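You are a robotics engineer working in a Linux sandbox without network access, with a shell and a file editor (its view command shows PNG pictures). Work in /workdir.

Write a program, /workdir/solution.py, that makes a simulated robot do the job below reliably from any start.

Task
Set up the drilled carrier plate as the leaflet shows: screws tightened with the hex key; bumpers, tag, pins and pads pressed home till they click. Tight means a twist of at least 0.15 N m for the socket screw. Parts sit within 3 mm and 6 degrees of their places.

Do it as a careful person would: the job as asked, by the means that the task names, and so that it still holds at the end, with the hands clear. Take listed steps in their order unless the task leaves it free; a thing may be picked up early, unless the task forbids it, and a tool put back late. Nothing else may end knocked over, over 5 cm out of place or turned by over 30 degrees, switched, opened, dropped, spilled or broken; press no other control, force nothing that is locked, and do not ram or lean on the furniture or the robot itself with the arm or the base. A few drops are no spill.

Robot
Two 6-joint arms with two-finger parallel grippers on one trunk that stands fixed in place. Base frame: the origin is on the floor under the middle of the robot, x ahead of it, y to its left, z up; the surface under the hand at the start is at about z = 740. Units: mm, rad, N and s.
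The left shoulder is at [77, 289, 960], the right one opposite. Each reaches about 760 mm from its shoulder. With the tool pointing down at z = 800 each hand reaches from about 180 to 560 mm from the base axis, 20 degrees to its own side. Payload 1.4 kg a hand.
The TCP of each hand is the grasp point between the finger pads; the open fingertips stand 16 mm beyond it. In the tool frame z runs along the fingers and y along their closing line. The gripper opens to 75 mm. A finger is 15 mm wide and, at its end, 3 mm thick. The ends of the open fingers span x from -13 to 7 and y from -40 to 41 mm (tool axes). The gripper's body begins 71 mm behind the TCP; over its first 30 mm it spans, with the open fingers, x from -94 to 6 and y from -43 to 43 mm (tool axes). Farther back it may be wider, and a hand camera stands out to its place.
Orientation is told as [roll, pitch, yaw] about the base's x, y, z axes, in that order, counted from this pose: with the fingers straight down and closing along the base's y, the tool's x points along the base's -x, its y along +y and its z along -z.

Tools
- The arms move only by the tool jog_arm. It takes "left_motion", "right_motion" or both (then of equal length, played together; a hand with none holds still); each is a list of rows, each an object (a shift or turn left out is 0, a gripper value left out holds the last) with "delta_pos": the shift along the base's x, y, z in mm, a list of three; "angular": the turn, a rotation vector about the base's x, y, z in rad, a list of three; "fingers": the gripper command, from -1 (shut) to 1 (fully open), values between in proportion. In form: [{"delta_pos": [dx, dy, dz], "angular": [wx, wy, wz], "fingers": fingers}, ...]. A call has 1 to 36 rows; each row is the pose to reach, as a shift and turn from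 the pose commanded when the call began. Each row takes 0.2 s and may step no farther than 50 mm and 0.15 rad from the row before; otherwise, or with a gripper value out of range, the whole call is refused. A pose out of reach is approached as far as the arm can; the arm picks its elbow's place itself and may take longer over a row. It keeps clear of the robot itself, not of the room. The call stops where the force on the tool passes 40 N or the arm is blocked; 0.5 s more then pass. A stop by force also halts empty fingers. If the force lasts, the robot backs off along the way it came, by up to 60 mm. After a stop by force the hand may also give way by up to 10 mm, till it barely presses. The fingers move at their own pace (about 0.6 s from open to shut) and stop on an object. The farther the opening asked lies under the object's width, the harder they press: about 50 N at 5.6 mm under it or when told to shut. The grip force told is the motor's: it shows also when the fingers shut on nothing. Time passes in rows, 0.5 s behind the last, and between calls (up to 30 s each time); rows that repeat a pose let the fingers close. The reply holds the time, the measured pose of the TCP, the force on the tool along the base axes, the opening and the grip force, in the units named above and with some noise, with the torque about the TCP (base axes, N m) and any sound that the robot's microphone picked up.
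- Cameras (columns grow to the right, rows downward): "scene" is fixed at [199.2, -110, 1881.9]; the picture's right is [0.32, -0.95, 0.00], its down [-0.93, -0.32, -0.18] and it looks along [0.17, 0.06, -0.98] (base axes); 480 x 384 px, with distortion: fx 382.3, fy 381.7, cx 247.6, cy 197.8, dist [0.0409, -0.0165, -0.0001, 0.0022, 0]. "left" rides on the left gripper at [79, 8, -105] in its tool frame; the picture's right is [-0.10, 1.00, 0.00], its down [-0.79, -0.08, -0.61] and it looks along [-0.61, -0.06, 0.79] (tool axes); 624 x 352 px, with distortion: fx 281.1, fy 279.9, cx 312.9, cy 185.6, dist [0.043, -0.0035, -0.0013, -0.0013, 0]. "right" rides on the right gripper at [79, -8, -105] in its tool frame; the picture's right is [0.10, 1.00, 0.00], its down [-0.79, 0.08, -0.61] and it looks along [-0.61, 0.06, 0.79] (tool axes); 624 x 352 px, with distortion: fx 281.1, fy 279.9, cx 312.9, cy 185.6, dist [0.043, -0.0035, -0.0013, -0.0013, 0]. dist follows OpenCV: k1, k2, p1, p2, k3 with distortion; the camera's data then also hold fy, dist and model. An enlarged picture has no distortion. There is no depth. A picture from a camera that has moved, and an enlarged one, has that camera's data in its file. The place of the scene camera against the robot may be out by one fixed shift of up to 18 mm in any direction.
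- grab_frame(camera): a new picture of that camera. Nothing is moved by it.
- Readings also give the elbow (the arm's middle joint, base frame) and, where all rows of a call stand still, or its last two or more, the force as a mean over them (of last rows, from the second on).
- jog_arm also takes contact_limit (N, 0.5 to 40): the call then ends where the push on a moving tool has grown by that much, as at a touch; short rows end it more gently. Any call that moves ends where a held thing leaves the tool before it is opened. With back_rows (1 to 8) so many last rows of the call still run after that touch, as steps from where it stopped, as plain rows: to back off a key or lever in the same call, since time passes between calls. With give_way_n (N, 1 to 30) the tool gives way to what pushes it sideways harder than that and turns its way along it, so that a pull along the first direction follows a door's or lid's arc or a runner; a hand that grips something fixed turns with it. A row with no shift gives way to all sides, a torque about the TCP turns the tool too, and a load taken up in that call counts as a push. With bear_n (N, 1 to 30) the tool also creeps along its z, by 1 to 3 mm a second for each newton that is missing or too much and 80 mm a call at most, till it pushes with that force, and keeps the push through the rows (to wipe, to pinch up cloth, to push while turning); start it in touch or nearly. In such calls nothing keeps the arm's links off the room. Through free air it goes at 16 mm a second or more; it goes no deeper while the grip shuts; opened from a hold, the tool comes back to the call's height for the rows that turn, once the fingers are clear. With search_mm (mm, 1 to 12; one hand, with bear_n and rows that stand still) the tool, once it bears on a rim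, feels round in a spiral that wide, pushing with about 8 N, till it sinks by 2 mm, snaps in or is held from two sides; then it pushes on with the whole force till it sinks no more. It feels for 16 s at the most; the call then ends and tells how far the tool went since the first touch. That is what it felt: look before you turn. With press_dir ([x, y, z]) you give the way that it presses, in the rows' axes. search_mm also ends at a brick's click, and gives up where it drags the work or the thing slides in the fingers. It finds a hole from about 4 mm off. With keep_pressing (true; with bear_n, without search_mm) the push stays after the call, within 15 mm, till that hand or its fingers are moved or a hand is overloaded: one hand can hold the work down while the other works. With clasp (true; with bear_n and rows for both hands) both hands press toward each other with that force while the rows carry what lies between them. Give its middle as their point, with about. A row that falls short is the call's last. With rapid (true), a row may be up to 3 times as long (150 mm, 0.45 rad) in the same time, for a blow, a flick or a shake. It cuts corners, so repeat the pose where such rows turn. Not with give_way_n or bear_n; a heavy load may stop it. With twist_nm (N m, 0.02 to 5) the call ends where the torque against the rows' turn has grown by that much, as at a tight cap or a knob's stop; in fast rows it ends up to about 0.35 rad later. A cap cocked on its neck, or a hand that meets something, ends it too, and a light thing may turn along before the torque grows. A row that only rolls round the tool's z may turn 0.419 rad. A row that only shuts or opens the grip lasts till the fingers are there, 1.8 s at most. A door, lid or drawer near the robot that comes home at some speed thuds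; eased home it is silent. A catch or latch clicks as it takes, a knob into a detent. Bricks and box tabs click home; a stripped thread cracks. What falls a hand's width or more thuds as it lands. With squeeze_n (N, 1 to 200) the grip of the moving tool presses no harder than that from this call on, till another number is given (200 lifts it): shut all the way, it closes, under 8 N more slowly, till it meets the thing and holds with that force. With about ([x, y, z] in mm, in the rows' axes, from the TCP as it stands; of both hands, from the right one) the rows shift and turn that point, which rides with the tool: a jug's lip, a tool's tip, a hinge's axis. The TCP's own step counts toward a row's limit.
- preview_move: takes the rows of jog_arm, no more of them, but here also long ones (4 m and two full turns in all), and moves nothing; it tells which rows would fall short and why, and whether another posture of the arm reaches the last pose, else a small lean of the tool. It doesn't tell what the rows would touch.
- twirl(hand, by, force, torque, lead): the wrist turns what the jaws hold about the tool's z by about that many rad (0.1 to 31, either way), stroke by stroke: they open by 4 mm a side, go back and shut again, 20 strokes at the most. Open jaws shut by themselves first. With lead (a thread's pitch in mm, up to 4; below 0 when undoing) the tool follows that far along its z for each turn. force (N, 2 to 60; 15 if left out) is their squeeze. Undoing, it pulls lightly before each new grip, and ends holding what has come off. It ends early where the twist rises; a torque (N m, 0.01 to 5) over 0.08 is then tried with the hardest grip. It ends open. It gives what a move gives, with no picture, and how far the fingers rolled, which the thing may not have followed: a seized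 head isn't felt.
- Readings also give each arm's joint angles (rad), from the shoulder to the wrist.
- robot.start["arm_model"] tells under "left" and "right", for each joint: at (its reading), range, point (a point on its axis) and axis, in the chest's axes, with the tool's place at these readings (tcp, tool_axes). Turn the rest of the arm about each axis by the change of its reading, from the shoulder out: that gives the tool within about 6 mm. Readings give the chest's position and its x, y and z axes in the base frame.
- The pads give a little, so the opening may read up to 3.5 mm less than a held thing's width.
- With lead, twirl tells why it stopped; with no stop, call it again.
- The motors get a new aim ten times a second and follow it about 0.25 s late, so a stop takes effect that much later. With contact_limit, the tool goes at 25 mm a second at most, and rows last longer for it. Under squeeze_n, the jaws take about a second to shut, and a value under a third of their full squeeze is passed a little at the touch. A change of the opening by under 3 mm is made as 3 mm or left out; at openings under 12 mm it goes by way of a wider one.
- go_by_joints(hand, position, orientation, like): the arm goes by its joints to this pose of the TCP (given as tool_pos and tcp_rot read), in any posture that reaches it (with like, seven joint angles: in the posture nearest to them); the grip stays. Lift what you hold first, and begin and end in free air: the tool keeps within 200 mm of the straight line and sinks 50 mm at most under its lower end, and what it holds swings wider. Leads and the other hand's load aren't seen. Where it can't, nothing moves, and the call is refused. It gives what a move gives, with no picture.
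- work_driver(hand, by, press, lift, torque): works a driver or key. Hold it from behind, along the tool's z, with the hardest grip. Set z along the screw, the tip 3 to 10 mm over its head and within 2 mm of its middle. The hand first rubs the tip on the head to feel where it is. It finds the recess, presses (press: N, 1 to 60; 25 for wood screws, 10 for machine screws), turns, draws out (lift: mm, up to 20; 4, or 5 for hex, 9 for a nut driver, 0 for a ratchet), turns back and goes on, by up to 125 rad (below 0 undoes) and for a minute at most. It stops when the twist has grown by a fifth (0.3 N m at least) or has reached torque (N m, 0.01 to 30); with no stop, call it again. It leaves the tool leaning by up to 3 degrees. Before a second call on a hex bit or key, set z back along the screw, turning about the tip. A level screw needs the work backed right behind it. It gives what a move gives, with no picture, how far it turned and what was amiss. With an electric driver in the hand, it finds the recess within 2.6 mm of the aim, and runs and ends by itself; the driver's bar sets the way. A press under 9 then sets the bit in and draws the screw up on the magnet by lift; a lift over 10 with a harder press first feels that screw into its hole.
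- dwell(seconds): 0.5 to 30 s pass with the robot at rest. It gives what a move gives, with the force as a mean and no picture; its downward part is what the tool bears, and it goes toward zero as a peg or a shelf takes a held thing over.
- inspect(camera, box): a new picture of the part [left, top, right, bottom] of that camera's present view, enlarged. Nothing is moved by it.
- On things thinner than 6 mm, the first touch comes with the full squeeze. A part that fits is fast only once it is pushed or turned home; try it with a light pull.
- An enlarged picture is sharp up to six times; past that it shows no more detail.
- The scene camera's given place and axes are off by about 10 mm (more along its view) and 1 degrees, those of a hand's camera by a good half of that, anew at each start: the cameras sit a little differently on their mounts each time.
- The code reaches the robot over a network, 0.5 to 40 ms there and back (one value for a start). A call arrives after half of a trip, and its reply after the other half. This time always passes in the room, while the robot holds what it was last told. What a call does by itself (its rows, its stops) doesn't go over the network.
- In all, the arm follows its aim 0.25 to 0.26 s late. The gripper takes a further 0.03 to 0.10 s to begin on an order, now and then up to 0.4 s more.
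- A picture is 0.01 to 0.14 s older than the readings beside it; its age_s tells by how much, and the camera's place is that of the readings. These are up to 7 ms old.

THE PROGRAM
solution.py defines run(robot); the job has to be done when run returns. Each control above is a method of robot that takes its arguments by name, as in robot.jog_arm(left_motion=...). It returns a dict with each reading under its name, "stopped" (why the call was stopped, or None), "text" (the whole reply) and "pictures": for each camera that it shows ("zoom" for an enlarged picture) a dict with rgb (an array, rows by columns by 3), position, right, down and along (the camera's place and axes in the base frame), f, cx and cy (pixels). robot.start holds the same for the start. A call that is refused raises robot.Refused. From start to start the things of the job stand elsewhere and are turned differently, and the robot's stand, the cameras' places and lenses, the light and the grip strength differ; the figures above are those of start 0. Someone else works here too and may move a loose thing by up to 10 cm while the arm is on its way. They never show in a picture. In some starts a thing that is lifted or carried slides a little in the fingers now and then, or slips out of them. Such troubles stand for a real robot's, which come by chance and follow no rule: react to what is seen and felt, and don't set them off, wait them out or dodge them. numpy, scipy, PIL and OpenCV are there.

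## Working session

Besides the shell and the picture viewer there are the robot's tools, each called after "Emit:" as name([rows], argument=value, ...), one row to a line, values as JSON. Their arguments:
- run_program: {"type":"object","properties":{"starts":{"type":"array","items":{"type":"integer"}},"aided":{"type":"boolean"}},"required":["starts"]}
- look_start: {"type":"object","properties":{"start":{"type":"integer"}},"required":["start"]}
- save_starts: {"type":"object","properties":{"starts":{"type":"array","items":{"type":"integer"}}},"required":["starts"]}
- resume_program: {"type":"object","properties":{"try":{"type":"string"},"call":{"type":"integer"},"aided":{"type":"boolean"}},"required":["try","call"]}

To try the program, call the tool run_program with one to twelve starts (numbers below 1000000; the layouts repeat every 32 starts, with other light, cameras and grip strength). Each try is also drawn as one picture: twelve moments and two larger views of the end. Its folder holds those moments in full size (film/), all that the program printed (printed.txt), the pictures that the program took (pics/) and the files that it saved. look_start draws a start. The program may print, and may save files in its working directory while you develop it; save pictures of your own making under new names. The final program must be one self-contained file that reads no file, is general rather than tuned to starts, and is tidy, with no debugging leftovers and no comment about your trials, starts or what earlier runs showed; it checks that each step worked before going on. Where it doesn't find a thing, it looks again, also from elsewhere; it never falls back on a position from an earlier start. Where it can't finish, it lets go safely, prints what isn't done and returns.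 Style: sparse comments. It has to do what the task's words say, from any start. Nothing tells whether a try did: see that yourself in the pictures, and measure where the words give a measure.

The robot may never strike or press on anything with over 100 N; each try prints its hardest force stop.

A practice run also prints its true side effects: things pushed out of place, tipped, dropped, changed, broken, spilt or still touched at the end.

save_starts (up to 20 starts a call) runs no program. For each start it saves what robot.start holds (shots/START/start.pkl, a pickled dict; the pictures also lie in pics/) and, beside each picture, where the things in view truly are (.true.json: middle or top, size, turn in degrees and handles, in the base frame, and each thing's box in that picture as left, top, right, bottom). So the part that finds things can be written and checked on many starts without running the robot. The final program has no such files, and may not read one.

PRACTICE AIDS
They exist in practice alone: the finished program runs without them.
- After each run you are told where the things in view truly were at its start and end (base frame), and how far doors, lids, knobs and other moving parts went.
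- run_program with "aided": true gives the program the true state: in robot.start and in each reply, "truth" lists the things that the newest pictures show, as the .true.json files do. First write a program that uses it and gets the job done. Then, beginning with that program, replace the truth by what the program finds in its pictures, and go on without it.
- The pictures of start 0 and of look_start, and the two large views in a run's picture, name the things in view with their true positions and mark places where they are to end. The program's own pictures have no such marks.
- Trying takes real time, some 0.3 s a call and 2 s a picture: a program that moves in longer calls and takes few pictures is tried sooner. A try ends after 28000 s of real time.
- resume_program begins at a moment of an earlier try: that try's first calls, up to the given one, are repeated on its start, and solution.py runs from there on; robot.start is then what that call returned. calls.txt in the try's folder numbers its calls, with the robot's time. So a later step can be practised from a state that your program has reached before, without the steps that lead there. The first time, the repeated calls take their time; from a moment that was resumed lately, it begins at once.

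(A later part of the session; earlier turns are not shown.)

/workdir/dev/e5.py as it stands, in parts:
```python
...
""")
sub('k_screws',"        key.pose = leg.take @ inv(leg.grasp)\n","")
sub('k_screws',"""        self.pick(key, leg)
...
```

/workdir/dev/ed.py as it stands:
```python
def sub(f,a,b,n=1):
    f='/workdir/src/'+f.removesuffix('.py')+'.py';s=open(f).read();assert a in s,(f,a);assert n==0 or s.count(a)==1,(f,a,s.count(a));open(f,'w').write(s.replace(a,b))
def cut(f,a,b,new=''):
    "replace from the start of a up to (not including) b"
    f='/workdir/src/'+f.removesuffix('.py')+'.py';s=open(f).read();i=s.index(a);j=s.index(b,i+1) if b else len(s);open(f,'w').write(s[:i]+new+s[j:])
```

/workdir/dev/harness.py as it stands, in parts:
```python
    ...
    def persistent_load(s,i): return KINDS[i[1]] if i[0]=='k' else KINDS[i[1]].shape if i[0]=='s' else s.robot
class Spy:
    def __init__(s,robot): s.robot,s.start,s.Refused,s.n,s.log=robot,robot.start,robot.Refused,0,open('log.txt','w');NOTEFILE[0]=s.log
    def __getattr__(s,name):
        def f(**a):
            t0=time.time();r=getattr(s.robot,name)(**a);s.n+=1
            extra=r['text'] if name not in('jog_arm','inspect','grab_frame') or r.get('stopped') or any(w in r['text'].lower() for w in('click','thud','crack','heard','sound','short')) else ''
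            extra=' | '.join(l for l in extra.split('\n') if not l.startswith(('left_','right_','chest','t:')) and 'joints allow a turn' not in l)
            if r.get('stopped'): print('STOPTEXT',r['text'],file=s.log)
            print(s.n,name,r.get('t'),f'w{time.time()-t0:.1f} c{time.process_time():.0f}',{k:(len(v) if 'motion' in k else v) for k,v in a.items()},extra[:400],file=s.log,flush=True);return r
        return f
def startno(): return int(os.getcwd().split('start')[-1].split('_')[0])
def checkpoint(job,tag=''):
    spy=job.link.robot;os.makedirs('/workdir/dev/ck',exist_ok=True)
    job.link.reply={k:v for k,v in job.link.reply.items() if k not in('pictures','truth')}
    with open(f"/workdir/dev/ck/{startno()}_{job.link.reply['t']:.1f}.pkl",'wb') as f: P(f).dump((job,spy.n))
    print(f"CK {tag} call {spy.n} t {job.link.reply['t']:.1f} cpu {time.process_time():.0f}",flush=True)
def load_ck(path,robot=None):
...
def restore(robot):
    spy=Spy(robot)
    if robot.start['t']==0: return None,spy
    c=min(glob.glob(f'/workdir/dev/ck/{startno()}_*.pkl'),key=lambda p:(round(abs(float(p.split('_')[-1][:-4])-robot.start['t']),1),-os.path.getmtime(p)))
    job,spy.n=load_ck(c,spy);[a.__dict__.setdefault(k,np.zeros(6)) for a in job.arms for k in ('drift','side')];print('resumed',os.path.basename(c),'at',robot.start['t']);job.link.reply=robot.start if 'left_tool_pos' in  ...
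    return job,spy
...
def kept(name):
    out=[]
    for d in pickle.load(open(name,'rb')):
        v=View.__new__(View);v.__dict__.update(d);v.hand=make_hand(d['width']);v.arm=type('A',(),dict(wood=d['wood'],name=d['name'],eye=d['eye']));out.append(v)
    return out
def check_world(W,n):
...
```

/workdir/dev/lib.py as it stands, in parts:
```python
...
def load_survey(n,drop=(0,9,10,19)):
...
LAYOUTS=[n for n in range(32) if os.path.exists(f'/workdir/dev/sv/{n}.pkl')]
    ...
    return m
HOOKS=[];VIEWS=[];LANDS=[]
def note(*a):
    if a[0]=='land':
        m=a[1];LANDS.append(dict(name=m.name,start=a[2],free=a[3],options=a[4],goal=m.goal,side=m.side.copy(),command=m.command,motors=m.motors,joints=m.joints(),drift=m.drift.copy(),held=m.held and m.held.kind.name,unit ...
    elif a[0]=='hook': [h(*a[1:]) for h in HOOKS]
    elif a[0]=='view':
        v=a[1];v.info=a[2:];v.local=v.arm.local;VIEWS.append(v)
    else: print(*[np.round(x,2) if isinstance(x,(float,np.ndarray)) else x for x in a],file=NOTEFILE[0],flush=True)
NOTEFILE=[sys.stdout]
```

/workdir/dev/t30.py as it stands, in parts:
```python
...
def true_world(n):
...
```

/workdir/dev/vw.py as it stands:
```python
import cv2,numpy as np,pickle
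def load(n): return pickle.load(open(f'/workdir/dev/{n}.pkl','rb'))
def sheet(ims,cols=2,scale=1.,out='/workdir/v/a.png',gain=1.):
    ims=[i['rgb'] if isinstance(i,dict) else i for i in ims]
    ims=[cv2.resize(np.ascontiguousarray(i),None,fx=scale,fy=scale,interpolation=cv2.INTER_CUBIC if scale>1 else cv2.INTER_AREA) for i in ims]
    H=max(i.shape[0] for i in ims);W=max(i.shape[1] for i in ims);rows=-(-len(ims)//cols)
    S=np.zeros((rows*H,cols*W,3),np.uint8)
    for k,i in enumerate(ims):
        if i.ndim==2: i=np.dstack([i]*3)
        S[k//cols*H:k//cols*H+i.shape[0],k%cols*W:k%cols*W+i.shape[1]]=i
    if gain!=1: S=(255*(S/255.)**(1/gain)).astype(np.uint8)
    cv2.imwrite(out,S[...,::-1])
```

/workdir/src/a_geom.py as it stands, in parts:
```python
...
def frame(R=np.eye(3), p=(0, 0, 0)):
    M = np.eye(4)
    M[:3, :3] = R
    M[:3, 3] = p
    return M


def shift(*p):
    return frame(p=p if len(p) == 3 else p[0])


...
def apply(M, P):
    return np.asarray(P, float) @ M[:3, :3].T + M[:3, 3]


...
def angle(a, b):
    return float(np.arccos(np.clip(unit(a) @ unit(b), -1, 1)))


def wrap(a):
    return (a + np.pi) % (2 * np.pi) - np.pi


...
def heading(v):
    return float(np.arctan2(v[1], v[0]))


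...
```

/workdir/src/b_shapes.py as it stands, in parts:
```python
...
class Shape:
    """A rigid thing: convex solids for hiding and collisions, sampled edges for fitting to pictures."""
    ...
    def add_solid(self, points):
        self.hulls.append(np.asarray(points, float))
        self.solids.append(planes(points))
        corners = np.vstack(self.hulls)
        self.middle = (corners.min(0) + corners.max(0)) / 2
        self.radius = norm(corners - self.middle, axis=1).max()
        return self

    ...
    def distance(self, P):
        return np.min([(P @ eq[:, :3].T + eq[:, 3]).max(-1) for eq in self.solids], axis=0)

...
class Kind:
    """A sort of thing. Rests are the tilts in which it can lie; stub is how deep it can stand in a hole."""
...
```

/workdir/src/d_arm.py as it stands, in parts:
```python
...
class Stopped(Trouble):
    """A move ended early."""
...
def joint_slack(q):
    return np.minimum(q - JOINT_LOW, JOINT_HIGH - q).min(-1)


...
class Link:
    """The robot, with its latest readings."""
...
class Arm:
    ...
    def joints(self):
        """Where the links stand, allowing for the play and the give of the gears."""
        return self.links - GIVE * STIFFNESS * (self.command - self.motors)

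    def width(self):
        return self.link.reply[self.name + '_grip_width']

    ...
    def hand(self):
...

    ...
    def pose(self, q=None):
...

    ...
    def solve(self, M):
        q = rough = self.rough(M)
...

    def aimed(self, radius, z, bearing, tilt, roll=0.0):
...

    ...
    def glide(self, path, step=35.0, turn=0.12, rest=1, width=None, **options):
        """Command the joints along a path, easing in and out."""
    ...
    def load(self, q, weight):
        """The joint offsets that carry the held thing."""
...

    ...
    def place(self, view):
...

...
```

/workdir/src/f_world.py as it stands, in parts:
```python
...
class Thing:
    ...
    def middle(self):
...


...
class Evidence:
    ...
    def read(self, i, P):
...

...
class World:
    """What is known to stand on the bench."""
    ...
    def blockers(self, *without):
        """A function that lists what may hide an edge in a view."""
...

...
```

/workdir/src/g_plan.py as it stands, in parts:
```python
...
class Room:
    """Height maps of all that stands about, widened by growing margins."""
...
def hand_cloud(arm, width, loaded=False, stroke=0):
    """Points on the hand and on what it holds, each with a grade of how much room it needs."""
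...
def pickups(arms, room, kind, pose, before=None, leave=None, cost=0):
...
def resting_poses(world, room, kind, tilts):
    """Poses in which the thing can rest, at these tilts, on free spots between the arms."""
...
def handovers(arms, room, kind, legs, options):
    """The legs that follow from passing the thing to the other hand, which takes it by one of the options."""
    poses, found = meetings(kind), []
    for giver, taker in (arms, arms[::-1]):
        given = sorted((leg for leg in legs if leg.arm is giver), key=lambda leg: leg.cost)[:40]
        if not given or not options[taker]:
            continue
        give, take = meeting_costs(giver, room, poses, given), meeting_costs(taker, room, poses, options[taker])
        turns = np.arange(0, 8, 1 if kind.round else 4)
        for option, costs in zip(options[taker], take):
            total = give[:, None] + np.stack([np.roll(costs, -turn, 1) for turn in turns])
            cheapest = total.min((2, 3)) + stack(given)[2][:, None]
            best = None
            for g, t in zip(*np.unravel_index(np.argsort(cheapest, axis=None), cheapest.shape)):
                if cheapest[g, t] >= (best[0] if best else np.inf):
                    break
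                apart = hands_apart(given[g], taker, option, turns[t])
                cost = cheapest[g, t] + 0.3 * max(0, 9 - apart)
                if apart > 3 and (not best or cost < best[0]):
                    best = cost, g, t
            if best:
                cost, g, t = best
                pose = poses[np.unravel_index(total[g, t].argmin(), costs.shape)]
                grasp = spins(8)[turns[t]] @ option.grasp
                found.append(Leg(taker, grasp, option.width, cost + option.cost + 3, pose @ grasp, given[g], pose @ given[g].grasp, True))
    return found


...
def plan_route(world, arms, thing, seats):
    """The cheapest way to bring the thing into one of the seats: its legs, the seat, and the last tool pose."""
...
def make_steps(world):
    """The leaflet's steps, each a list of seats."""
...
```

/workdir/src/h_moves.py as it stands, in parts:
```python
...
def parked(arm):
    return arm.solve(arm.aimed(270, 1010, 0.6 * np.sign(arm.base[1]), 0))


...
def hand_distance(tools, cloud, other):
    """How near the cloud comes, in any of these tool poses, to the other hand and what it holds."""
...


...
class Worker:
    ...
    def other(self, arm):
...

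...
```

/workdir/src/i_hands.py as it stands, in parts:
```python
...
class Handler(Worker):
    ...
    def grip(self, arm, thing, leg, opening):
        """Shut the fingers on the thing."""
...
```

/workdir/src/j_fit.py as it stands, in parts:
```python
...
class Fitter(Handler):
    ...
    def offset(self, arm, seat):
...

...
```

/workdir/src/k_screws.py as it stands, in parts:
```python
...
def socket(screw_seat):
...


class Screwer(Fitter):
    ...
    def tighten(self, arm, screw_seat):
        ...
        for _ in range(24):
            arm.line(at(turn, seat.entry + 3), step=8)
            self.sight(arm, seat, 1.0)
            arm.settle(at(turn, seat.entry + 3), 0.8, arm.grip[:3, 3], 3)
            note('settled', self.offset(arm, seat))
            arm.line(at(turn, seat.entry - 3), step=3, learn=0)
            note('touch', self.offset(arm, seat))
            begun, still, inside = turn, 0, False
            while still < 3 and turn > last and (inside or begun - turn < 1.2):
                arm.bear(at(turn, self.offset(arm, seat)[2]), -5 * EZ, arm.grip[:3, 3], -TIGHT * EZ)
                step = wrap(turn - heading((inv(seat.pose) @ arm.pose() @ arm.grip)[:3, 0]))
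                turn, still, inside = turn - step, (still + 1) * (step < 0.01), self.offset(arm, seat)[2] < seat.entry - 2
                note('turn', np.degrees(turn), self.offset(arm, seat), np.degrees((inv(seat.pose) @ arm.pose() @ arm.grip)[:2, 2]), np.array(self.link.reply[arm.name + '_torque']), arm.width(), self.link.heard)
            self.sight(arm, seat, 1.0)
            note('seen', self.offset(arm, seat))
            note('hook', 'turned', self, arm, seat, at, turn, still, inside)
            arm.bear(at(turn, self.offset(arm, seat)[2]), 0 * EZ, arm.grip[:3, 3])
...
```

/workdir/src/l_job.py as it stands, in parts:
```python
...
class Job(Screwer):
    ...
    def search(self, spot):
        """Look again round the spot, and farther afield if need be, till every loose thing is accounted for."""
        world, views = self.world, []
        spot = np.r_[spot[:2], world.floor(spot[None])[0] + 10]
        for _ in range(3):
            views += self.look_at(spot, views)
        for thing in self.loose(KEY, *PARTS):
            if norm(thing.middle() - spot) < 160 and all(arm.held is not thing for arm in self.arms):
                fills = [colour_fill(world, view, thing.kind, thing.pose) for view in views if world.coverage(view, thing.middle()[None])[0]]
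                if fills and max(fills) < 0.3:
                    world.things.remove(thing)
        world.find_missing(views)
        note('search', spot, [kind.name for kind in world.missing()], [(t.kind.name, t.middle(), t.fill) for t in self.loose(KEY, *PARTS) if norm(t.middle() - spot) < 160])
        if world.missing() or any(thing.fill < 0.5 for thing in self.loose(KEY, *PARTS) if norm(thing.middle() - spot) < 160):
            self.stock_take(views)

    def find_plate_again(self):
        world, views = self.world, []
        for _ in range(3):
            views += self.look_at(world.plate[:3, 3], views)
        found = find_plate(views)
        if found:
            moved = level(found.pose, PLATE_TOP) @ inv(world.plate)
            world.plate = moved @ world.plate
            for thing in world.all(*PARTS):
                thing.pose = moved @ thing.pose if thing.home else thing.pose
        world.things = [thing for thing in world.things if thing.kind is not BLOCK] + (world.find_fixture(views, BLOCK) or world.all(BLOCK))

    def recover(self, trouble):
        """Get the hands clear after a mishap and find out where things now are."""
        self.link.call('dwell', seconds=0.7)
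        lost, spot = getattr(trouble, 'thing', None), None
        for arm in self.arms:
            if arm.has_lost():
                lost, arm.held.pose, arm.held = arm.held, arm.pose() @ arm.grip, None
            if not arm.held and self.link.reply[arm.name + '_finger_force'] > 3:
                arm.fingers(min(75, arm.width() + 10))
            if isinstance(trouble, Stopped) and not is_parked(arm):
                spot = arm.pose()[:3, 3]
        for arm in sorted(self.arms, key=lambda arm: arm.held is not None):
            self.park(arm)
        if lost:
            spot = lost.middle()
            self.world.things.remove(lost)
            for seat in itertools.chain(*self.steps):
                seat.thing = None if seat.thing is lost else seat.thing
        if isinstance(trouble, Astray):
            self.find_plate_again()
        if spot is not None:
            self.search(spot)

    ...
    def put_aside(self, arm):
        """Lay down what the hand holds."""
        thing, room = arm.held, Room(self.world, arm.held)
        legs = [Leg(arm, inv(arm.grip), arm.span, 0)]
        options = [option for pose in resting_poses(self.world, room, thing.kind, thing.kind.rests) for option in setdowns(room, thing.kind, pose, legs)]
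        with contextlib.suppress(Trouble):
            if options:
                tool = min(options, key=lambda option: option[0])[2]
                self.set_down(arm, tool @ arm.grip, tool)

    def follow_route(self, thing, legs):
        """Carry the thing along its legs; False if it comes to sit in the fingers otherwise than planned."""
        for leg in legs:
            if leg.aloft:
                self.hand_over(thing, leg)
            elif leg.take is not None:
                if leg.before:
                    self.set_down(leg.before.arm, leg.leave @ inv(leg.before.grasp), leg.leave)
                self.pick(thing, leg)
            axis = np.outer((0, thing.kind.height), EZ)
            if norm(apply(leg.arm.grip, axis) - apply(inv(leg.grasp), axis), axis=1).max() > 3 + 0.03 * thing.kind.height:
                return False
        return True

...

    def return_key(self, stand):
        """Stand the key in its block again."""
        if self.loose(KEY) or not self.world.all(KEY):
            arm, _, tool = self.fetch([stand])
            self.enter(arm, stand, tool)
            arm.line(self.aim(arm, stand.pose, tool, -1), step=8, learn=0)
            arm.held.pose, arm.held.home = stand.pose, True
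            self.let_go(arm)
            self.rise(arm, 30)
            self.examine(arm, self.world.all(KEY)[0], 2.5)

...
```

```bash
cd /workdir; cat > dev/mock.py <<'EOF'
"""python mock.py [-c] [-f RATE] [-v] LAYOUT... : kinematic dry run of Job.work over the true layouts"""
import lib,traceback,copy
from lib import *
from t30 import true_world
G=lib.__dict__
args=sys.argv[1:];COLL='-c' in args;VERB='-v' in args;RATE=0.
if '-f' in args: i=args.index('-f');RATE=float(args[i+1]);del args[i:i+2]
args=[a for a in args if a[0]!='-']
NOTEFILE[0]=sys.stdout if VERB else open('/dev/null','w')
class S: pass
def where(): return '<'.join(f.name for f in traceback.extract_stack()[::-1] if '/src/' in f.filename and f.name not in('follow','line','glide','persist','work','<genexpr>'))[:70]
def chance(k=1): return S.rng.random()<RATE*k
def call(self,name,**a): self.reply['t']+=a.get('seconds',0);return self.reply
Link.call=call
def setw(arm,w): arm.link.reply[arm.name+'_grip_width']=w
def play(self,joints,width=None,**o):
    self.link.reply['t']+=.2*len(joints)+.5;S.calls+=1
    self.command=self.motors=self.links=joints[-1]
    if width is not None:
        setw(self,S.width if width==0 else width)
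        self.link.reply[self.name+'_finger_force']=50*(width==0)
Arm.play=play
Arm.joints=lambda s:s.goal
Arm.load=lambda s,q,w:0*q
_follow=Arm.follow
def collide(arm,path,width):
    job=S.job;W=job.world;qs=[arm.goal]
    for q in path: qs+=list(np.linspace(qs[-1],q,int(abs(q-qs[-1]).max()/.04)+2)[1:])
    held=[a.held for a in job.arms];w=arm.width()
    for i,q in enumerate(qs[1:]):
        if i==3 and width: w=width
        M=arm.pose(q);P=apply(M,hand_cloud(arm,w,True)[0]);nh=len(hand_cloud(arm,w)[0])
        if P[:,2].min()>1010: continue
        for name,sh,T in [('plate',PLATE,W.plate),('bench',Shape().add_solid(box(-213,482,-615,606,-30,0)),W.bench.pose)]+[(t.kind.name,t.shape,t.pose) for t in W.things if t not in held]:
            Q=apply(inv(T),P);k=np.flatnonzero(norm(Q-sh.middle,axis=1)<sh.radius+1)
            if len(k):
                d=sh.distance(Q[k]);j=d.argmin()
                if d[j]<-.6 and (k[j]<nh or not any(s in where() for s in('enter','push','tighten','set_down','pick','return_key','rise<take_key'))):
                    key=(where(),name,'hand' if k[j]<nh else 'held');S.coll[key]=min(S.coll.get(key,0),round(d[j],1))
        o=job.other(arm)
        if hand_distance([M],hand_cloud(arm,w),o)<0 and 'hand_over' not in where(): S.coll[(where(),'other hand','')]=-1
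def follow(self,path,learn=.3,press=0.,**o):
    if min(joint_slack(q) for q in path)<0: S.coll[(where(),'limit','')]=-1
    if COLL: collide(self,path,o.get('width'))
    _follow(self,path,0,press,**o)
    if self.held and len(path)>2 and chance(.3):
        print('   *slip',self.held.kind.name,where());t=self.held;setw(self,0.)
        S.drop[t]=next(iter(resting_poses(S.job.world,Room(S.job.world,t),t.kind,t.kind.rests[-1:])[::-1]));raise Stopped('the held thing left the tool')
    if chance(.1): print('   *stop',where());raise Stopped('force')
Arm.follow=follow
def bear(self,M,force,point,torque=(0,0,0),step=15.):
    seat=S.seat
    if norm(torque):
        d=min(S.left,.3);S.left-=d
        M=shift(seat.pose[:3,3])@frame(rz(-d))@shift(-seat.pose[:3,3])@M
    if force[2]<0 and seat is not None and self.held:
        h=apply(inv(seat.pose)@M,self.grip[:3,3])[2];to=0 if seat.kind not in CLICKING or -force[2]>13 else min(h,3)
        if seat.kind is not KEY and chance(.5): to=h
        M=shift(0,0,to-h)@M
        if seat.kind in CLICKING and to==0: self.link.heard+='heard: a snap'
    if joint_slack(self.solve(M))<0: S.coll[(where(),'limit','')]=-1
    if COLL: collide(self,[self.solve(M)],None)
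    self.goal=self.solve(M);self.glide([self.goal],rest=2)
Arm.bear=bear
class V: pass
def look(self,points=None,least=104):
    v=V();v.joints,v.arm,v.hand=self.goal,self,self.hand();self.place(v);S.pics+=1;return v
Arm.look=look
def mfit(shape,M,shots,sigma,pivot=None,blockers=(),search=True,colour=None):
    if blockers: blockers(shots[0][0])
    if chance(.5): print('   *nofit',where());return Fit(M,np.eye(6),.1,100)
    return Fit(M,np.eye(6),.9,100)
G['fit']=mfit;G['colour_fill']=lambda *a:1.;G['find_plate']=lambda views:None
World.coverage=lambda s,v,P:1.*(norm(P-v.pose[:3,3],axis=1)<420)
World.find_fixture=lambda s,v,k:[]
def find_missing(self,views,kinds=None):
    for t in S.all:
        if t not in self.things and len(self.all(t.kind))<t.kind.count:
            u=Thing(t.kind,S.drop.pop(t,t.pose));S.all[S.all.index(t)]=u;self.things.append(u)
World.find_missing=find_missing
def wrap_method(cls,name,pre):
    f=getattr(cls,name)
    def g(self,*a,**k): pre(self,*a,**k);return f(self,*a,**k)
    setattr(cls,name,g)
wrap_method(Handler,'grip',lambda s,arm,thing,leg,o:setattr(S,'width',leg.width-1.5 if not chance() else 0.))
wrap_method(Fitter,'push',lambda s,arm,seat,*a:setattr(S,'seat',seat))
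def pre_tighten(s,arm,seat): S.seat,S.left=socket(seat),1.9
wrap_method(Screwer,'tighten',pre_tighten)
def pre_stroke(s,arm,screw,grasp,first,span): S.width=12.;S.sunk[screw]=S.sunk.get(screw,0)+.8*span*PITCH/6.283
wrap_method(Screwer,'stroke',pre_stroke)
_sh=Screwer.screw_height
def screw_height(s,arm,seat,doubt):
    _sh(s,arm,seat,doubt);S.z0.setdefault(seat.thing,seat.pose[2,3]);return S.z0[seat.thing]-S.sunk.get(seat.thing,0)-seat.pose[2,3]
Screwer.screw_height=screw_height
if hasattr(Job,'drag'):
    wrap_method(Job,'drag',lambda s,*a:setattr(S,'width',0.))
_note=G['note']
def mnote(*a):
    if a[0]=='=====':
        legs=a[3]
        if len(legs)>2 or a[6]>8 or a[5]>44: S.routes.append(f"{a[2]}:"+''.join(('^' if l[1] else '_')+l[0][0]+str(l[3]) for l in legs)+f">{a[5]:.0f}={a[6]:.0f}")
    if a[0]=='drag': S.routes.append(f'DRAG {a[1:]}')
    if a[0] not in('land','view'): _note(*a)
G['note']=mnote
for n in [int(a) for a in args] or LAYOUTS:
    W,arms=true_world(n);t0=time.time()
    for t in W.all(KEY): t.pose=t.pose@shift(0,0,TABLE+BLOCK.height-KEY.stub-t.pose[2,3])
    job=Job.__new__(Job);job.link,job.arms,job.world,job.rng=arms[0].link,arms,W,np.random.default_rng(0)
    S.job,S.rng,S.calls,S.pics,S.coll,S.routes,S.sunk,S.z0,S.all,S.drop,S.seat=job,np.random.default_rng(n),0,0,{},[],{},{},list(W.things),{},None
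    job.link.reply=dict(job.link.reply,t=0.)
    for a in arms: a.goal=a.command=a.motors=a.links=parked(a)
    job.survey=lambda:None
    print(f'--- {n}',W.plate[:2,3].round(),flush=True)
    try: job.run()
    except Exception: traceback.print_exc(file=sys.stdout)
    print(f"    sim {job.link.reply['t']:.0f}s calls {S.calls} pics {S.pics} cpu {time.time()-t0:.0f}s",' '.join(S.routes))
    for k,v in S.coll.items(): print('    COLL',k,v)
EOF
cat >> src/l_job.py <<'EOF'


def run(robot):
    Job(robot).run()
EOF
export OMP_NUM_THREADS=1 OPENBLAS_NUM_THREADS=1; cd dev; timeout 500 python mock.py -c 0 2>&1 | tail -40
```

```text
--- 0 [458.  39.]
The plate is set up.
    sim 1001s calls 490 pics 244 cpu 53s 
```

```bash
cd /workdir/dev; export OMP_NUM_THREADS=1 OPENBLAS_NUM_THREADS=1; (timeout 570 python mock.py 2 4 5 6 7 8 9 10 11 12 13 14 15 16 > /tmp/m1.txt 2>&1 &) ; timeout 570 python mock.py 17 18 19 20 21 22 23 24 25 26 27 29 30 31 > /tmp/m2.txt 2>&1; sleep 5; cat /tmp/m1.txt /tmp/m2.txt | cut -c1-400
```

```text
--- 2 [504.  45.]
The plate is set up.
    sim 1037s calls 500 pics 247 cpu 28s screw:_r38>45=5 screw:_l7^r84>45=11 hex key:>45=3
--- 4 [458.   5.]
no screw can be brought to its place
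no screw can be brought to its place
no screw can be brought to its place
no screw can be brought to its place
no screw can be brought to its place
Not done: screw at left.
    sim 738s calls 385 pics 209 cpu 27s hex key:>45=3
--- 5 [544. 101.]
The plate is set up.
    sim 1081s calls 522 pics 258 cpu 30s screw:_l38>45=6 screw:_l37^r54^l80>0=13 hex key:>45=3 tag:_l2^r55^l80>0=12 bumper:_l45>45=6
--- 6 [399.  95.]
The plate is set up.
    sim 975s calls 474 pics 235 cpu 26s screw:_r38>45=6 screw:_l17^r56>38=13
--- 7 [505. 140.]
The plate is set up.
    sim 1054s calls 526 pics 255 cpu 29s screw:_l7^r81>30=10 screw:_l17^r82>60=19 hex key:>45=3 bumper:_r45>45=5
--- 8 [548. 101.]
The plate is set up.
    sim 1047s calls 525 pics 252 cpu 31s end guide:_r55_r15>15=8 screw:_l38>45=7 screw:_l22^r38>30=8 hex key:>45=3 bumper:_r45>45=5 black post:_l55>55=8
--- 9 [404.  50.]
no screw can be brought to its place
no screw can be brought to its place
no screw can be brought to its place
no screw can be brought to its place
no screw can be brought to its place
no tag can be brought to its place
no tag can be brought to its place
no tag can be brought to its place
no tag can be brought to its place
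no tag can be brought to its place
no thick pin can be brought to its place
no thick pin can be brought to its place
no thick pin can be brought to its place
no thick pin can be brought to its place
no thick pin can be brought to its place
Not done: screw at left, tag at tag, thick pin at thick.
    sim 654s calls 327 pics 173 cpu 22s screw:_l38>45=5
--- 10 [392.  94.]
no screw can be brought to its place
no screw can be brought to its place
no screw can be brought to its place
no screw can be brought to its place
no screw can be brought to its place
Not done: screw at left.
    sim 766s calls 389 pics 210 cpu 26s 
--- 11 [552.  48.]
a straight move leaves the reach of the arm
a straight move leaves the reach of the arm
a straight move leaves the reach of the arm
a straight move leaves the reach of the arm
a straight move leaves the reach of the arm
no bumper can be brought to its place
no bumper can be brought to its place
no bumper can be brought to its place
no bumper can be brought to its place
no bumper can be brought to its place
Not done: screw at right, bumper at corner 1.
    sim 1153s calls 539 pics 265 cpu 31s end guide:_r50_r30>30=9 screw:_l7^r81>30=8 screw:_l7^r89>50=14 hex key:_l45>45=5 thick pin:_r45>45=5 pad:_r50_l30>30=9
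    COLL ('tighten<use_key<tighten_screws<run', 'limit', '') -1
--- 12 [439.   7.]
The plate is set up.
    sim 976s calls 472 pics 235 cpu 26s screw:_l33>50=7 screw:_l38>45=7 hex key:>45=3
--- 13 [490.  61.]
The plate is set up.
    sim 995s calls 484 pics 239 cpu 23s screw:_l38>45=5 screw:_l17^r39>0=10 hex key:>45=3
--- 14 [490.  49.]
no screw can be brought to its place
no screw can be brought to its place
no screw can be brought to its place
no screw can be brought to its place
no screw can be brought to its place
Not done: screw at right.
    sim 767s calls 391 pics 210 cpu 22s screw:_l38>45=6 tag:_l30^r55^l80>0=12 bumper:_r45>45=4 pad:_r45>45=5
--- 15 [495. 109.]
The plate is set up.
    sim 1058s calls 515 pics 250 cpu 28s screw:_l7^r89>50=13 pad:_r45>45=5
--- 16 [507.  99.]
no end guide can be brought to its place
no end guide can be brought to its place
no end guide can be brought to its place
no end guide can be brought to its place
no end guide can be brought to its place
no pad can be brought to its place
no pad can be brought to its place
no pad can be brought to its place
no pad can be brought to its place
no pad can be brought to its place
no pad can be brought to its place
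no pad can be brought to its place
no pad can be brought to its place
no pad can be brought to its place
no pad can be brought to its place
Not done: end guide at right, screw at right, pad at A, pad at C.
    sim 680s calls 339 pics 177 cpu 24s screw:_l38>45=6 hex key:>45=3
--- 17 [506.  26.]
a straight move leaves the reach of the arm
a straight move leaves the reach of the arm
a straight move leaves the reach of the arm
a straight move leaves the reach of the arm
a straight move leaves the reach of the arm
Not done: screw at right.
    sim 1118s calls 527 pics 262 cpu 33s screw:_r38>45=5 screw:_l37^r46>38=13 thick pin:_r45>45=5 pad:_r45>45=5
    COLL ('travel<park<travel<take_hold<pick<follow_route<fetch<fit_one<run', 'limit', '') -1
    COLL ('travel<park<hand_over<follow_route<fetch<fit_one<run', 'limit', '') -1
    COLL ('travel<park<travel<run_down<tighten_screws<run', 'limit', '') -1
    COLL ('tighten<use_key<tighten_screws<run', 'limit', '') -1
    COLL ('travel<park<recover<tighten_screws<run', 'limit', '') -1
--- 18 [405. 152.]
The plate is set up.
    sim 988s calls 481 pics 239 cpu 24s screw:_l8^r45^l80>0=12 screw:_l38>45=5 thick pin:_r45>45=6
--- 19 [436. 103.]
The plate is set up.
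    sim 997s calls 485 pics 239 cpu 30s screw:_r38>45=5 screw:_l8^r62>45=11
--- 20 [452. 107.]
The plate is set up.
    sim 1035s calls 499 pics 250 cpu 29s end guide:_r50_l0>0=8 screw:_l17^r45^l80>15=13 thick pin:_l15^r45^l80>0=12
--- 21 [508.  42.]
no screw can be brought to its place
no screw can be brought to its place
no screw can be brought to its place
no screw can be brought to its place
no screw can be brought to its place
no thick pin can be brought to its place
no thick pin can be brought to its place
no thick pin can be brought to its place
no thick pin can be brought to its place
no thick pin can be brought to its place
Not done: screw at left, thick pin at thick.
    sim 748s calls 376 pics 198 cpu 28s screw:_r38>45=4 hex key:>45=3
--- 22 [502.  54.]
The plate is set up.
    sim 1002s calls 485 pics 239 cpu 28s screw:_l23>60=9 hex key:>45=3 bumper:_l45>45=6
--- 23 [501.   9.]
a straight move leaves the reach of the arm
a straight move leaves the reach of the arm
a straight move leaves the reach of the arm
a straight move leaves the reach of the arm
a straight move leaves the reach of the arm
Not done: screw at right.
    sim 1146s calls 545 pics 276 cpu 33s screw:_l17^r56>38=13 gold post:_l45>45=5
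--- 24 [503.  89.]
The plate is set up.
    sim 1005s calls 487 pics 238 cpu 30s screw:_l28>55=7 screw:_l38>45=6 hex key:>45=3
--- 25 [438.  58.]
The plate is set up.
    sim 1009s calls 490 pics 246 cpu 28s end guide:_r45>45=5 screw:_l7^r77>38=9 thick pin:_l15^r35^l80>0=10
--- 26 [491.  58.]
no end guide can be brought to its place
no end guide can be brought to its place
no end guide can be brought to its place
no end guide can be brought to its place
no end guide can be brought to its place
no thick pin can be brought to its place
no thick pin can be brought to its place
no thick pin can be brought to its place
no thick pin can be brought to its place
no thick pin can be brought to its place
Not done: end guide at left, screw at left, thick pin at thick.
    sim 680s calls 346 pics 182 cpu 21s hex key:>45=3
--- 27 [395. 151.]
The plate is set up.
    sim 973s calls 479 pics 240 cpu 24s screw:_l22^r42>50=11
--- 29 [387.  52.]
The plate is set up.
    sim 988s calls 483 pics 240 cpu 28s screw:_l7^r81>30=8
--- 30 [449.  45.]
no tag can be brought to its place
no tag can be brought to its place
no tag can be brought to its place
no tag can be brought to its place
no tag can be brought to its place
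Not done: tag at tag.
    sim 1004s calls 478 pics 235 cpu 39s thick pin:_r45>45=5
--- 31 [457.  53.]
The plate is set up.
    sim 1032s calls 503 pics 248 cpu 30s screw:_l38>45=5
```

```bash
cd /workdir/dev; export OMP_NUM_THREADS=1 OPENBLAS_NUM_THREADS=1; sed -i 's/d=min(S.left,.3)/d=min(S.left,.08)/' mock.py; cat > t70.py <<'EOF'
from lib import *
from t30 import true_world
for n,kind in ((4,SCREW),(9,SCREW),(9,TAG),(9,THICK_PIN),(10,SCREW),(14,SCREW),(21,SCREW),(21,THICK_PIN),(26,THICK_PIN),(30,TAG),(11,BUMPER),(16,GUIDE),(26,GUIDE),(16,PAD)):
    W,arms=true_world(n);seats=[s for st in make_steps(W) for s in st if s.kind is kind]
    for t in W.all(kind):
        if plan_route(W,arms,t,seats) and kind is not PAD: continue
        room=Room(W,t);legs=pickups(arms,room,kind,t.pose)
        if legs and kind is PAD: continue
        m=t.middle();z=t.pose[:3,2]
        near=sorted((round(float(o.shape.distance(apply(inv(o.pose),m[None]))[0])),o.kind.name) for o in W.things+[type('P',(),dict(shape=PLATE,pose=W.plate,kind=Kind('plate','steel',1,PLATE)))] if o is not t)[:3]
        print(n,kind.name,m.round(),'axis',z.round(2),'r',[round(norm((m-b)[:2])) for b in BASES.values()],'brg',[round(np.degrees(heading(m-b))) for b in BASES.values()],'picks',[(l.arm.name[0],l.width,round(np.degrees(angle(l.take[:3,2],-EZ))),round(l.cost,1)) for l in sorted(legs,key=lambda l:l.cost)[:4]],len(legs),near)
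EOF
python t70.py
```

```text
4 screw [261.  48. 746.] axis [0.98 0.18 0.12] r [323, 401] brg [-52, 60] picks [] 0 [(56, 'gold post'), (70, 'screw'), (109, 'plate')]
9 screw [222. 275. 746.] axis [ 0.76 -0.64  0.12] r [164, 597] brg [-9, 74] picks [] 0 [(3, 'thick pin'), (59, 'rack'), (66, 'tag')]
9 tag [305. 239. 750.] axis [-0.65 -0.22  0.73] r [252, 592] brg [-14, 66] picks [] 0 [(11, 'rack'), (37, 'plate'), (63, 'thick pin')]
9 thick pin [215. 301. 752.] axis [-0.71  0.71  0.  ] r [155, 621] brg [0, 76] picks [] 0 [(14, 'screw'), (66, 'rack'), (83, 'tag')]
10 screw [247. 458. 745.] axis [-0.73 -0.67  0.14] r [244, 780] brg [40, 76] picks [] 0 [(38, 'black post'), (54, 'rack'), (95, 'screw')]
14 screw [646. 470. 746.] axis [ 0.01 -0.99  0.12] r [610, 968] brg [16, 53] picks [] 0 [(67, 'key block'), (100, 'thick pin'), (108, 'hex key')]
21 screw [470. 326. 766.] axis [-0.64 -0.76  0.12] r [411, 748] brg [4, 57] picks [] 0 [(-4, 'thin pin'), (5, 'rack'), (99, 'black post')]
21 thick pin [664.  15. 752.] axis [ 0.49 -0.87  0.  ] r [668, 681] brg [-25, 28] picks [] 0 [(68, 'plate'), (75, 'leaflet'), (85, 'gold post')]
26 thick pin [619. 263. 752.] axis [-0.8 -0.6  0. ] r [561, 793] brg [-4, 45] picks [] 0 [(51, 'plate'), (58, 'key block'), (70, 'leaflet')]
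30 tag [321. 204. 751.] axis [ 0.  0. -1.] r [278, 567] brg [-20, 63] picks [('l', 28, 15, np.float64(0.7)), ('l', 28, 0, np.float64(0.7)), ('l', 28, 15, np.float64(0.8)), ('l', 8, 0, np.float64(1.2))] 9 [(41, 'plate'), (51, 'thick pin'), (56, 'rack')]
11 bumper [694.   8. 749.] axis [ 0. -0.  1.] r [698, 705] brg [-25, 26] picks [] 0 [(54, 'plate'), (66, 'leaflet'), (111, 'pad')]
16 end guide [689.  -1. 749.] axis [ 0. -0.  1.] r [698, 697] brg [-26, 25] picks [] 0 [(60, 'leaflet'), (95, 'plate'), (110, 'end guide')]
26 end guide [ 766. -225.  749.] axis [ 0. -0.  1.] r [879, 710] brg [-37, 6] picks [] 0 [(57, 'leaflet'), (168, 'bumper'), (182, 'plate')]
16 pad [ 752. -320.  747.] axis [ 0. -0.  1.] r [929, 692] brg [-42, -2] picks [] 0 [(156, 'end guide'), (167, 'pad'), (173, 'bumper')]
16 pad [ 760. -139.  747.] axis [0. 0. 1.] r [826, 718] brg [-32, 13] picks [] 0 [(47, 'leaflet'), (49, 'end guide'), (117, 'end guide')]
```

```bash
cd /workdir; df -h . | tail -1; du -sh runs dev; ls runs/025_start0 runs/025_start0/pics | head -24; ls runs/025_start0/pics | wc -l; grep -n "inspect\|grab_frame" runs/025_start0/log.txt | head -5; sed -n 44,66p src/c_vision.py; cat dev/show.py dev/vw.py dev/log.sh
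```

```text
/dev/vda        252G  7.7G   74G  10% /
1023M	runs
5.2G	dev
runs/025_start0:
calls.txt
film
film.png
log.txt
pics
printed.txt
solution.py

runs/025_start0/pics:
367_right.json
367_right.png
368_zoom.json
368_zoom.png
370_zoom.json
370_zoom.png
378_zoom.json
378_zoom.png
384_zoom.json
384_zoom.png
391_zoom.json
391_zoom.png
397_zoom.json
397_zoom.png
42
4:325 grab_frame None w0.8 c3 {'camera': 'right'} 
5:326 inspect None w0.7 c3 {'camera': 'right', 'box': [199, 47, 414, 168]} 
9:328 inspect None w0.6 c3 {'camera': 'right', 'box': [198, 59, 413, 180]} 
21:335 inspect None w0.7 c3 {'camera': 'right', 'box': [193, 57, 412, 181]} 
32:341 inspect None w0.6 c4 {'camera': 'right', 'box': [191, 62, 408, 184]} 
class View:
    """One picture, freed of distortion; camera axes are right, down, along."""

    def __init__(self, pic):
        self.rgb = np.ascontiguousarray(pic['rgb'])
        self.size = np.array(self.rgb.shape[1::-1])
        K = np.array([[pic['f'], 0, pic['cx'] - 0.5], [0, pic.get('fy', pic['f']), pic['cy'] - 0.5], [0, 0, 1]])
        self.lens = K, np.array(pic.get('dist', np.zeros(5)), float)
        if self.lens[1].any():
            K = cv2.getOptimalNewCameraMatrix(*self.lens, self.size, 0)[0]
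            where = cv2.initUndistortRectifyMap(*self.lens, None, K, self.size, cv2.CV_32FC2)
            self.rgb = cv2.remap(self.rgb, *where, cv2.INTER_CUBIC, borderMode=cv2.BORDER_REPLICATE)
        self.f, self.c = np.diag(K)[:2], K[:2, 2]
        self.told = frame(Rotation.from_matrix(np.c_[pic['right'], pic['down'], pic['along']]).as_matrix(), pic['position'])

    @functools.lru_cache(7)
    def blurred(self, step):
        return cv2.GaussianBlur(self.rgb.astype(np.float32), (0, 0), 0.6 * step)

    def tones(self):
        return tones(self.blurred(1), self.arm.wood)

from harness import *
vs=kept(sys.argv[1]);sel=sys.argv[2:];ims=[]
for i,v in enumerate(vs):
    if sel and str(i) not in sel and v.info[0] not in sel and v.info[1] not in sel: continue
    items=[(KINDS[v.info[1]].shape,v.info[2])] if v.info[1] in KINDS else []
    im=draw(v,v.pose,items,1,[(v.hand,v.tool,.5)]);cv2.putText(im,f'{i} {v.info[0]}',(5,20),0,.6,(255,255,0));ims.append(im)
sheet(ims,4 if len(ims)>9 else 3,.75 if len(ims)>9 else 1)
import cv2,numpy as np,pickle
def load(n): return pickle.load(open(f'/workdir/dev/{n}.pkl','rb'))
def sheet(ims,cols=2,scale=1.,out='/workdir/v/a.png',gain=1.):
    ims=[i['rgb'] if isinstance(i,dict) else i for i in ims]
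    ims=[cv2.resize(np.ascontiguousarray(i),None,fx=scale,fy=scale,interpolation=cv2.INTER_CUBIC if scale>1 else cv2.INTER_AREA) for i in ims]
    H=max(i.shape[0] for i in ims);W=max(i.shape[1] for i in ims);rows=-(-len(ims)//cols)
    S=np.zeros((rows*H,cols*W,3),np.uint8)
    for k,i in enumerate(ims):
        if i.ndim==2: i=np.dstack([i]*3)
        S[k//cols*H:k//cols*H+i.shape[0],k%cols*W:k%cols*W+i.shape[1]]=i
    if gain!=1: S=(255*(S/255.)**(1/gain)).astype(np.uint8)
    cv2.imwrite(out,S[...,::-1])
#!/bin/bash
# usage: log.sh RUNDIR-number [grep -v pattern]
grep -v "jog_arm.*} $\| inspect \|grab_frame" /workdir/runs/$1*/log.txt | sed 's/np.float64//g; s/  */ /g' | cut -c1-${2:-170}
```

```bash
cd /workdir/dev; python - <<'EOF'
from ed import *
sub('k_screws','while still < 3 and turn > last and','while still < 3 and turn > last + 0.1 and')
s=open('lib.py').read()
s=s.replace("v=a[1];v.info=a[2:];v.local=v.arm.local;VIEWS.append(v)","""v=a[1];v.info=a[2:];v.local=v.arm.local;VIEWS.append(None)
        if NOTEFILE[0] is not sys.stdout:
            print(f'[v{len(VIEWS)-1} {a[2]}]',file=NOTEFILE[0])
            with open('views.pk','ab') as f: pickle.dump(packed(v),f)""")
s=s.replace("HOOKS=[]","""def packed(w): return {k:v for k,v in w.__dict__.items() if k not in('arm','hand','tones')}|dict(name=w.arm.name,eye=w.arm.eye,wood=w.arm.wood,width=2*w.hand.hulls[0][0,1])
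HOOKS=[]""")
open('lib.py','w').write(s)
s=open('harness.py').read()
s=s.replace("""    for d in pickle.load(open(name,'rb')):""","""    def stream(p):
        with open(p,'rb') as f:
            while f.peek(1): yield pickle.load(f)
    for d in pickle.load(open(name,'rb')) if name.endswith('.pkl') else stream(glob.glob(f'/workdir/runs/{name}*/views.pk')[0]):""")
s=s.replace("class Spy:","class Abort(BaseException): pass\nLIMIT=[1e9]\nclass Spy:")
s=s.replace("            t0=time.time();r=","            if s.t>LIMIT[0]: raise Abort()\n            t0=time.time();r=")
s=s.replace(";s.n+=1\n",";s.n+=1;s.t=r.get('t',s.t)\n")
s=s.replace("NOTEFILE[0]=s.log","NOTEFILE[0]=s.log;s.t=0")
s=s.replace("""    print(f"CK {tag} call {spy.n} t {job.link.reply['t']:.1f} cpu {time.process_time():.0f}",flush=True)""","""    print(f"CK {tag} call {spy.n} t {job.link.reply['t']:.1f} cpu {time.process_time():.0f}",file=spy.log,flush=True)""")
open('harness.py','w').write(s)
EOF
cat > drive.py <<'EOF'
exec(open('/workdir/dev/plan.py').read())
def hook(tag,job,*a):
    if tag in('seat','screws','survey'): checkpoint(job,tag)
    if tag=='survey':
        print('survey',f"t {job.link.reply['t']:.0f}",check_world(job.world,startno()));select(job)
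    if tag=='turned' and startno() in STRIP:
        arm,seat,at,turn,still,inside=a
        if still==3 and inside and 'right' in seat.name:
            for T in (.7,1.,1.4):
                for _ in range(2):
                    arm.bear(at(turn,job.offset(arm,seat)[2]),-5*EZ,arm.grip[:3,3],-T*EZ)
                    turn-=wrap(turn-heading((inv(seat.pose)@arm.pose()@arm.grip)[:3,0]))
                    note('more',T,np.degrees(turn),job.offset(arm,seat),np.array(job.link.reply[arm.name+'_torque']),job.link.heard)
HOOKS.append(hook)
def run(robot):
    job,spy=restore(robot);LIMIT[0]=robot.start['t']+SPAN
    try:
        if job is None: job=Job(spy);job.run()
        else: job.survey=lambda:None;steps=job.steps;lib.make_steps=lambda w:steps;job.run()
    except Abort: print('ABORT')
    finally:
        pickle.dump(LANDS,open('lands.pkl','wb'));print(f"t {spy.t:.0f} calls {spy.n} cpu {time.process_time():.0f}")
EOF
cat > plan.py <<'EOF'
SPAN=1150;STRIP=(32,38)
def select(job):
    job.steps=job.steps[:2] if startno()%32 in (0,2,6,12,13,19) else job.steps[2:]
EOF
export OMP_NUM_THREADS=1 OPENBLAS_NUM_THREADS=1; timeout 500 python mock.py -f 0.03 0 2 6 11 17 2>&1 | cut -c1-200 | tail -120
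```

```text
--- 0 [458.  39.]
   *nofit fit_held<sight<enter<fit_one<run
   *nofit align<screw_height<run_down<tighten_screws<run
   *stop stroke<run_down<tighten_screws<run
   *nofit align<seen_height<confirm<fit_one<run
   *slip black post travel<enter<fit_one<run
the held thing left the tool
   *nofit examine<take_hold<pick<follow_route<fetch<fit_one<run
the black post is not where it was
   *nofit fit_held<check_grip<pick<follow_route<fetch<fit_one<run
The plate is set up.
    sim 1096s calls 551 pics 260 cpu 35s 
--- 2 [504.  45.]
   *nofit seen_height<confirm<fit_one<run
   *nofit screw_height<run_down<tighten_screws<run
the left screw is not seen in its hole
   *nofit fit_held<sight<enter<fit_one<run
   *nofit align<sight<enter<fit_one<run
The plate is set up.
    sim 1090s calls 549 pics 257 cpu 32s screw:_r38>45=5 screw:_l7^r84>45=11 hex key:>45=3
--- 6 [399.  95.]
   *nofit align<sight<enter<fit_one<run
   *slip end guide travel<enter<fit_one<run
the held thing left the tool
   *nofit align<screw_height<run_down<tighten_screws<run
   *stop enter<fit_one<run
force
   *nofit align<seen_height<confirm<fit_one<run
   *nofit examine<take_hold<pick<follow_route<fetch<fit_one<run
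the gold post is not where it was
   *nofit align<seen_height<confirm<fit_one<run
The plate is set up.
    sim 1120s calls 551 pics 264 cpu 25s end guide:_r30^l80_l0>0=9 screw:_r38>45=6 screw:_l17^r56>38=13
--- 11 [552.  48.]
   *nofit align<screw_height<run_down<tighten_screws<run
no bumper can be brought to its place
no bumper can be brought to its place
no bumper can be brought to its place
no bumper can be brought to its place
no bumper can be brought to its place
   *nofit examine<take_hold<pick<follow_route<fetch<fit_one<run
the black post is not where it was
Not done: bumper at corner 1.
    sim 1097s calls 544 pics 247 cpu 29s end guide:_r50_r30>30=9 screw:_l7^r81>30=8 screw:_l7^r89>50=14 hex key:>45=3 thick pin:_r45>45=5 pad:_r50_l30>30=9
--- 17 [506.  26.]
   *nofit fit_held<sight<enter<fit_one<run
   *nofit seen_height<confirm<fit_one<run
   *stop stroke<run_down<tighten_screws<run
force
   *stop stroke<run_down<tighten_screws<run
force
   *nofit screw_height<run_down<tighten_screws<run
the right screw is not seen in its hole
   *stop tighten<use_key<tighten_screws<run
force
   *slip tag travel<enter<fit_one<run
the held thing left the tool
no tag can be brought to its place
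no tag can be brought to its place
no tag can be brought to its place
no tag can be brought to its place
   *slip bumper travel<enter<fit_one<run
the held thing left the tool
Not done: tag at tag.
    sim 1179s calls 560 pics 266 cpu 41s screw:_r38>45=5 screw:_l37^r46>38=13 hex key:>45=3 bumper:_r15^l87>30=9 thick pin:_r45>45=5 pad:_r45>45=5
    COLL ('travel<park<travel<take_hold<pick<follow_route<fetch<fit_one<run', 'limit', '') -1
    COLL ('travel<park<hand_over<follow_route<fetch<fit_one<run', 'limit', '') -1
    COLL ('travel<park<recover<tighten_screws<run', 'limit', '') -1
    COLL ('travel<park<travel<run_down<tighten_screws<run', 'limit', '') -1
    COLL ('travel<park<recover<run', 'limit', '') -1
    COLL ('travel<park<travel<look_at<search<recover<run', 'limit', '') -1
```

```bash
cd /workdir/dev; export OMP_NUM_THREADS=1 OPENBLAS_NUM_THREADS=1; cat > t71.py <<'EOF'
from lib import *
for n in (0,17,11):
    arms,views,d=load_survey(n)
    for a in arms:
        print(n,parked(a),joint_slack(parked(a)),[round(joint_slack(a.solve(a.aimed(r,z,.6*a.mirror[1],t))),2) for r,z,t in((270,990,0),(280,1000,.15),(300,1010,.2))])
EOF
python t71.py
```

```text
0 [ 0.62  0.17 -0.04 -0.07  0.01 -0.03] 0.03980771699417793 [np.float64(0.12), np.float64(0.23), np.float64(0.24)]
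0 [-0.58  0.18 -0.06 -0.13  0.02  0.06] 0.09003372618130068 [np.float64(0.17), np.float64(0.28), np.float64(0.29)]
17 [ 0.65  0.19 -0.06 -0.03 -0.   -0.02] -0.006853057306320361 [np.float64(0.07), np.float64(0.18), np.float64(0.19)]
17 [-0.54  0.17 -0.07 -0.18 -0.03  0.05] 0.14369408898672295 [np.float64(0.22), np.float64(0.33), np.float64(0.34)]
11 [ 0.59  0.17 -0.07 -0.11  0.03  0.01] 0.07041419527943496 [np.float64(0.15), np.float64(0.26), np.float64(0.27)]
11 [-0.59  0.18 -0.07 -0.11 -0.    0.  ] 0.07969849717692928 [np.float64(0.16), np.float64(0.27), np.float64(0.28)]
```

```bash
cd /workdir/dev; python - <<'EOF'
from ed import *
sub('h_moves','arm.aimed(270, 1010, 0.6 * np.sign(arm.base[1]), 0)','arm.aimed(285, 1005, 0.6 * np.sign(arm.base[1]), 0.13)')
EOF
export OMP_NUM_THREADS=1 OPENBLAS_NUM_THREADS=1; timeout 500 python mock.py -c 17 2>&1 | cut -c1-200 | tail
```

```text
--- 17 [506.  26.]
The plate is set up.
    sim 1031s calls 517 pics 238 cpu 57s screw:_r38>45=5 screw:_l37^r46>38=13 hex key:>45=3 thick pin:_r45>45=5 pad:_r45>45=5
```

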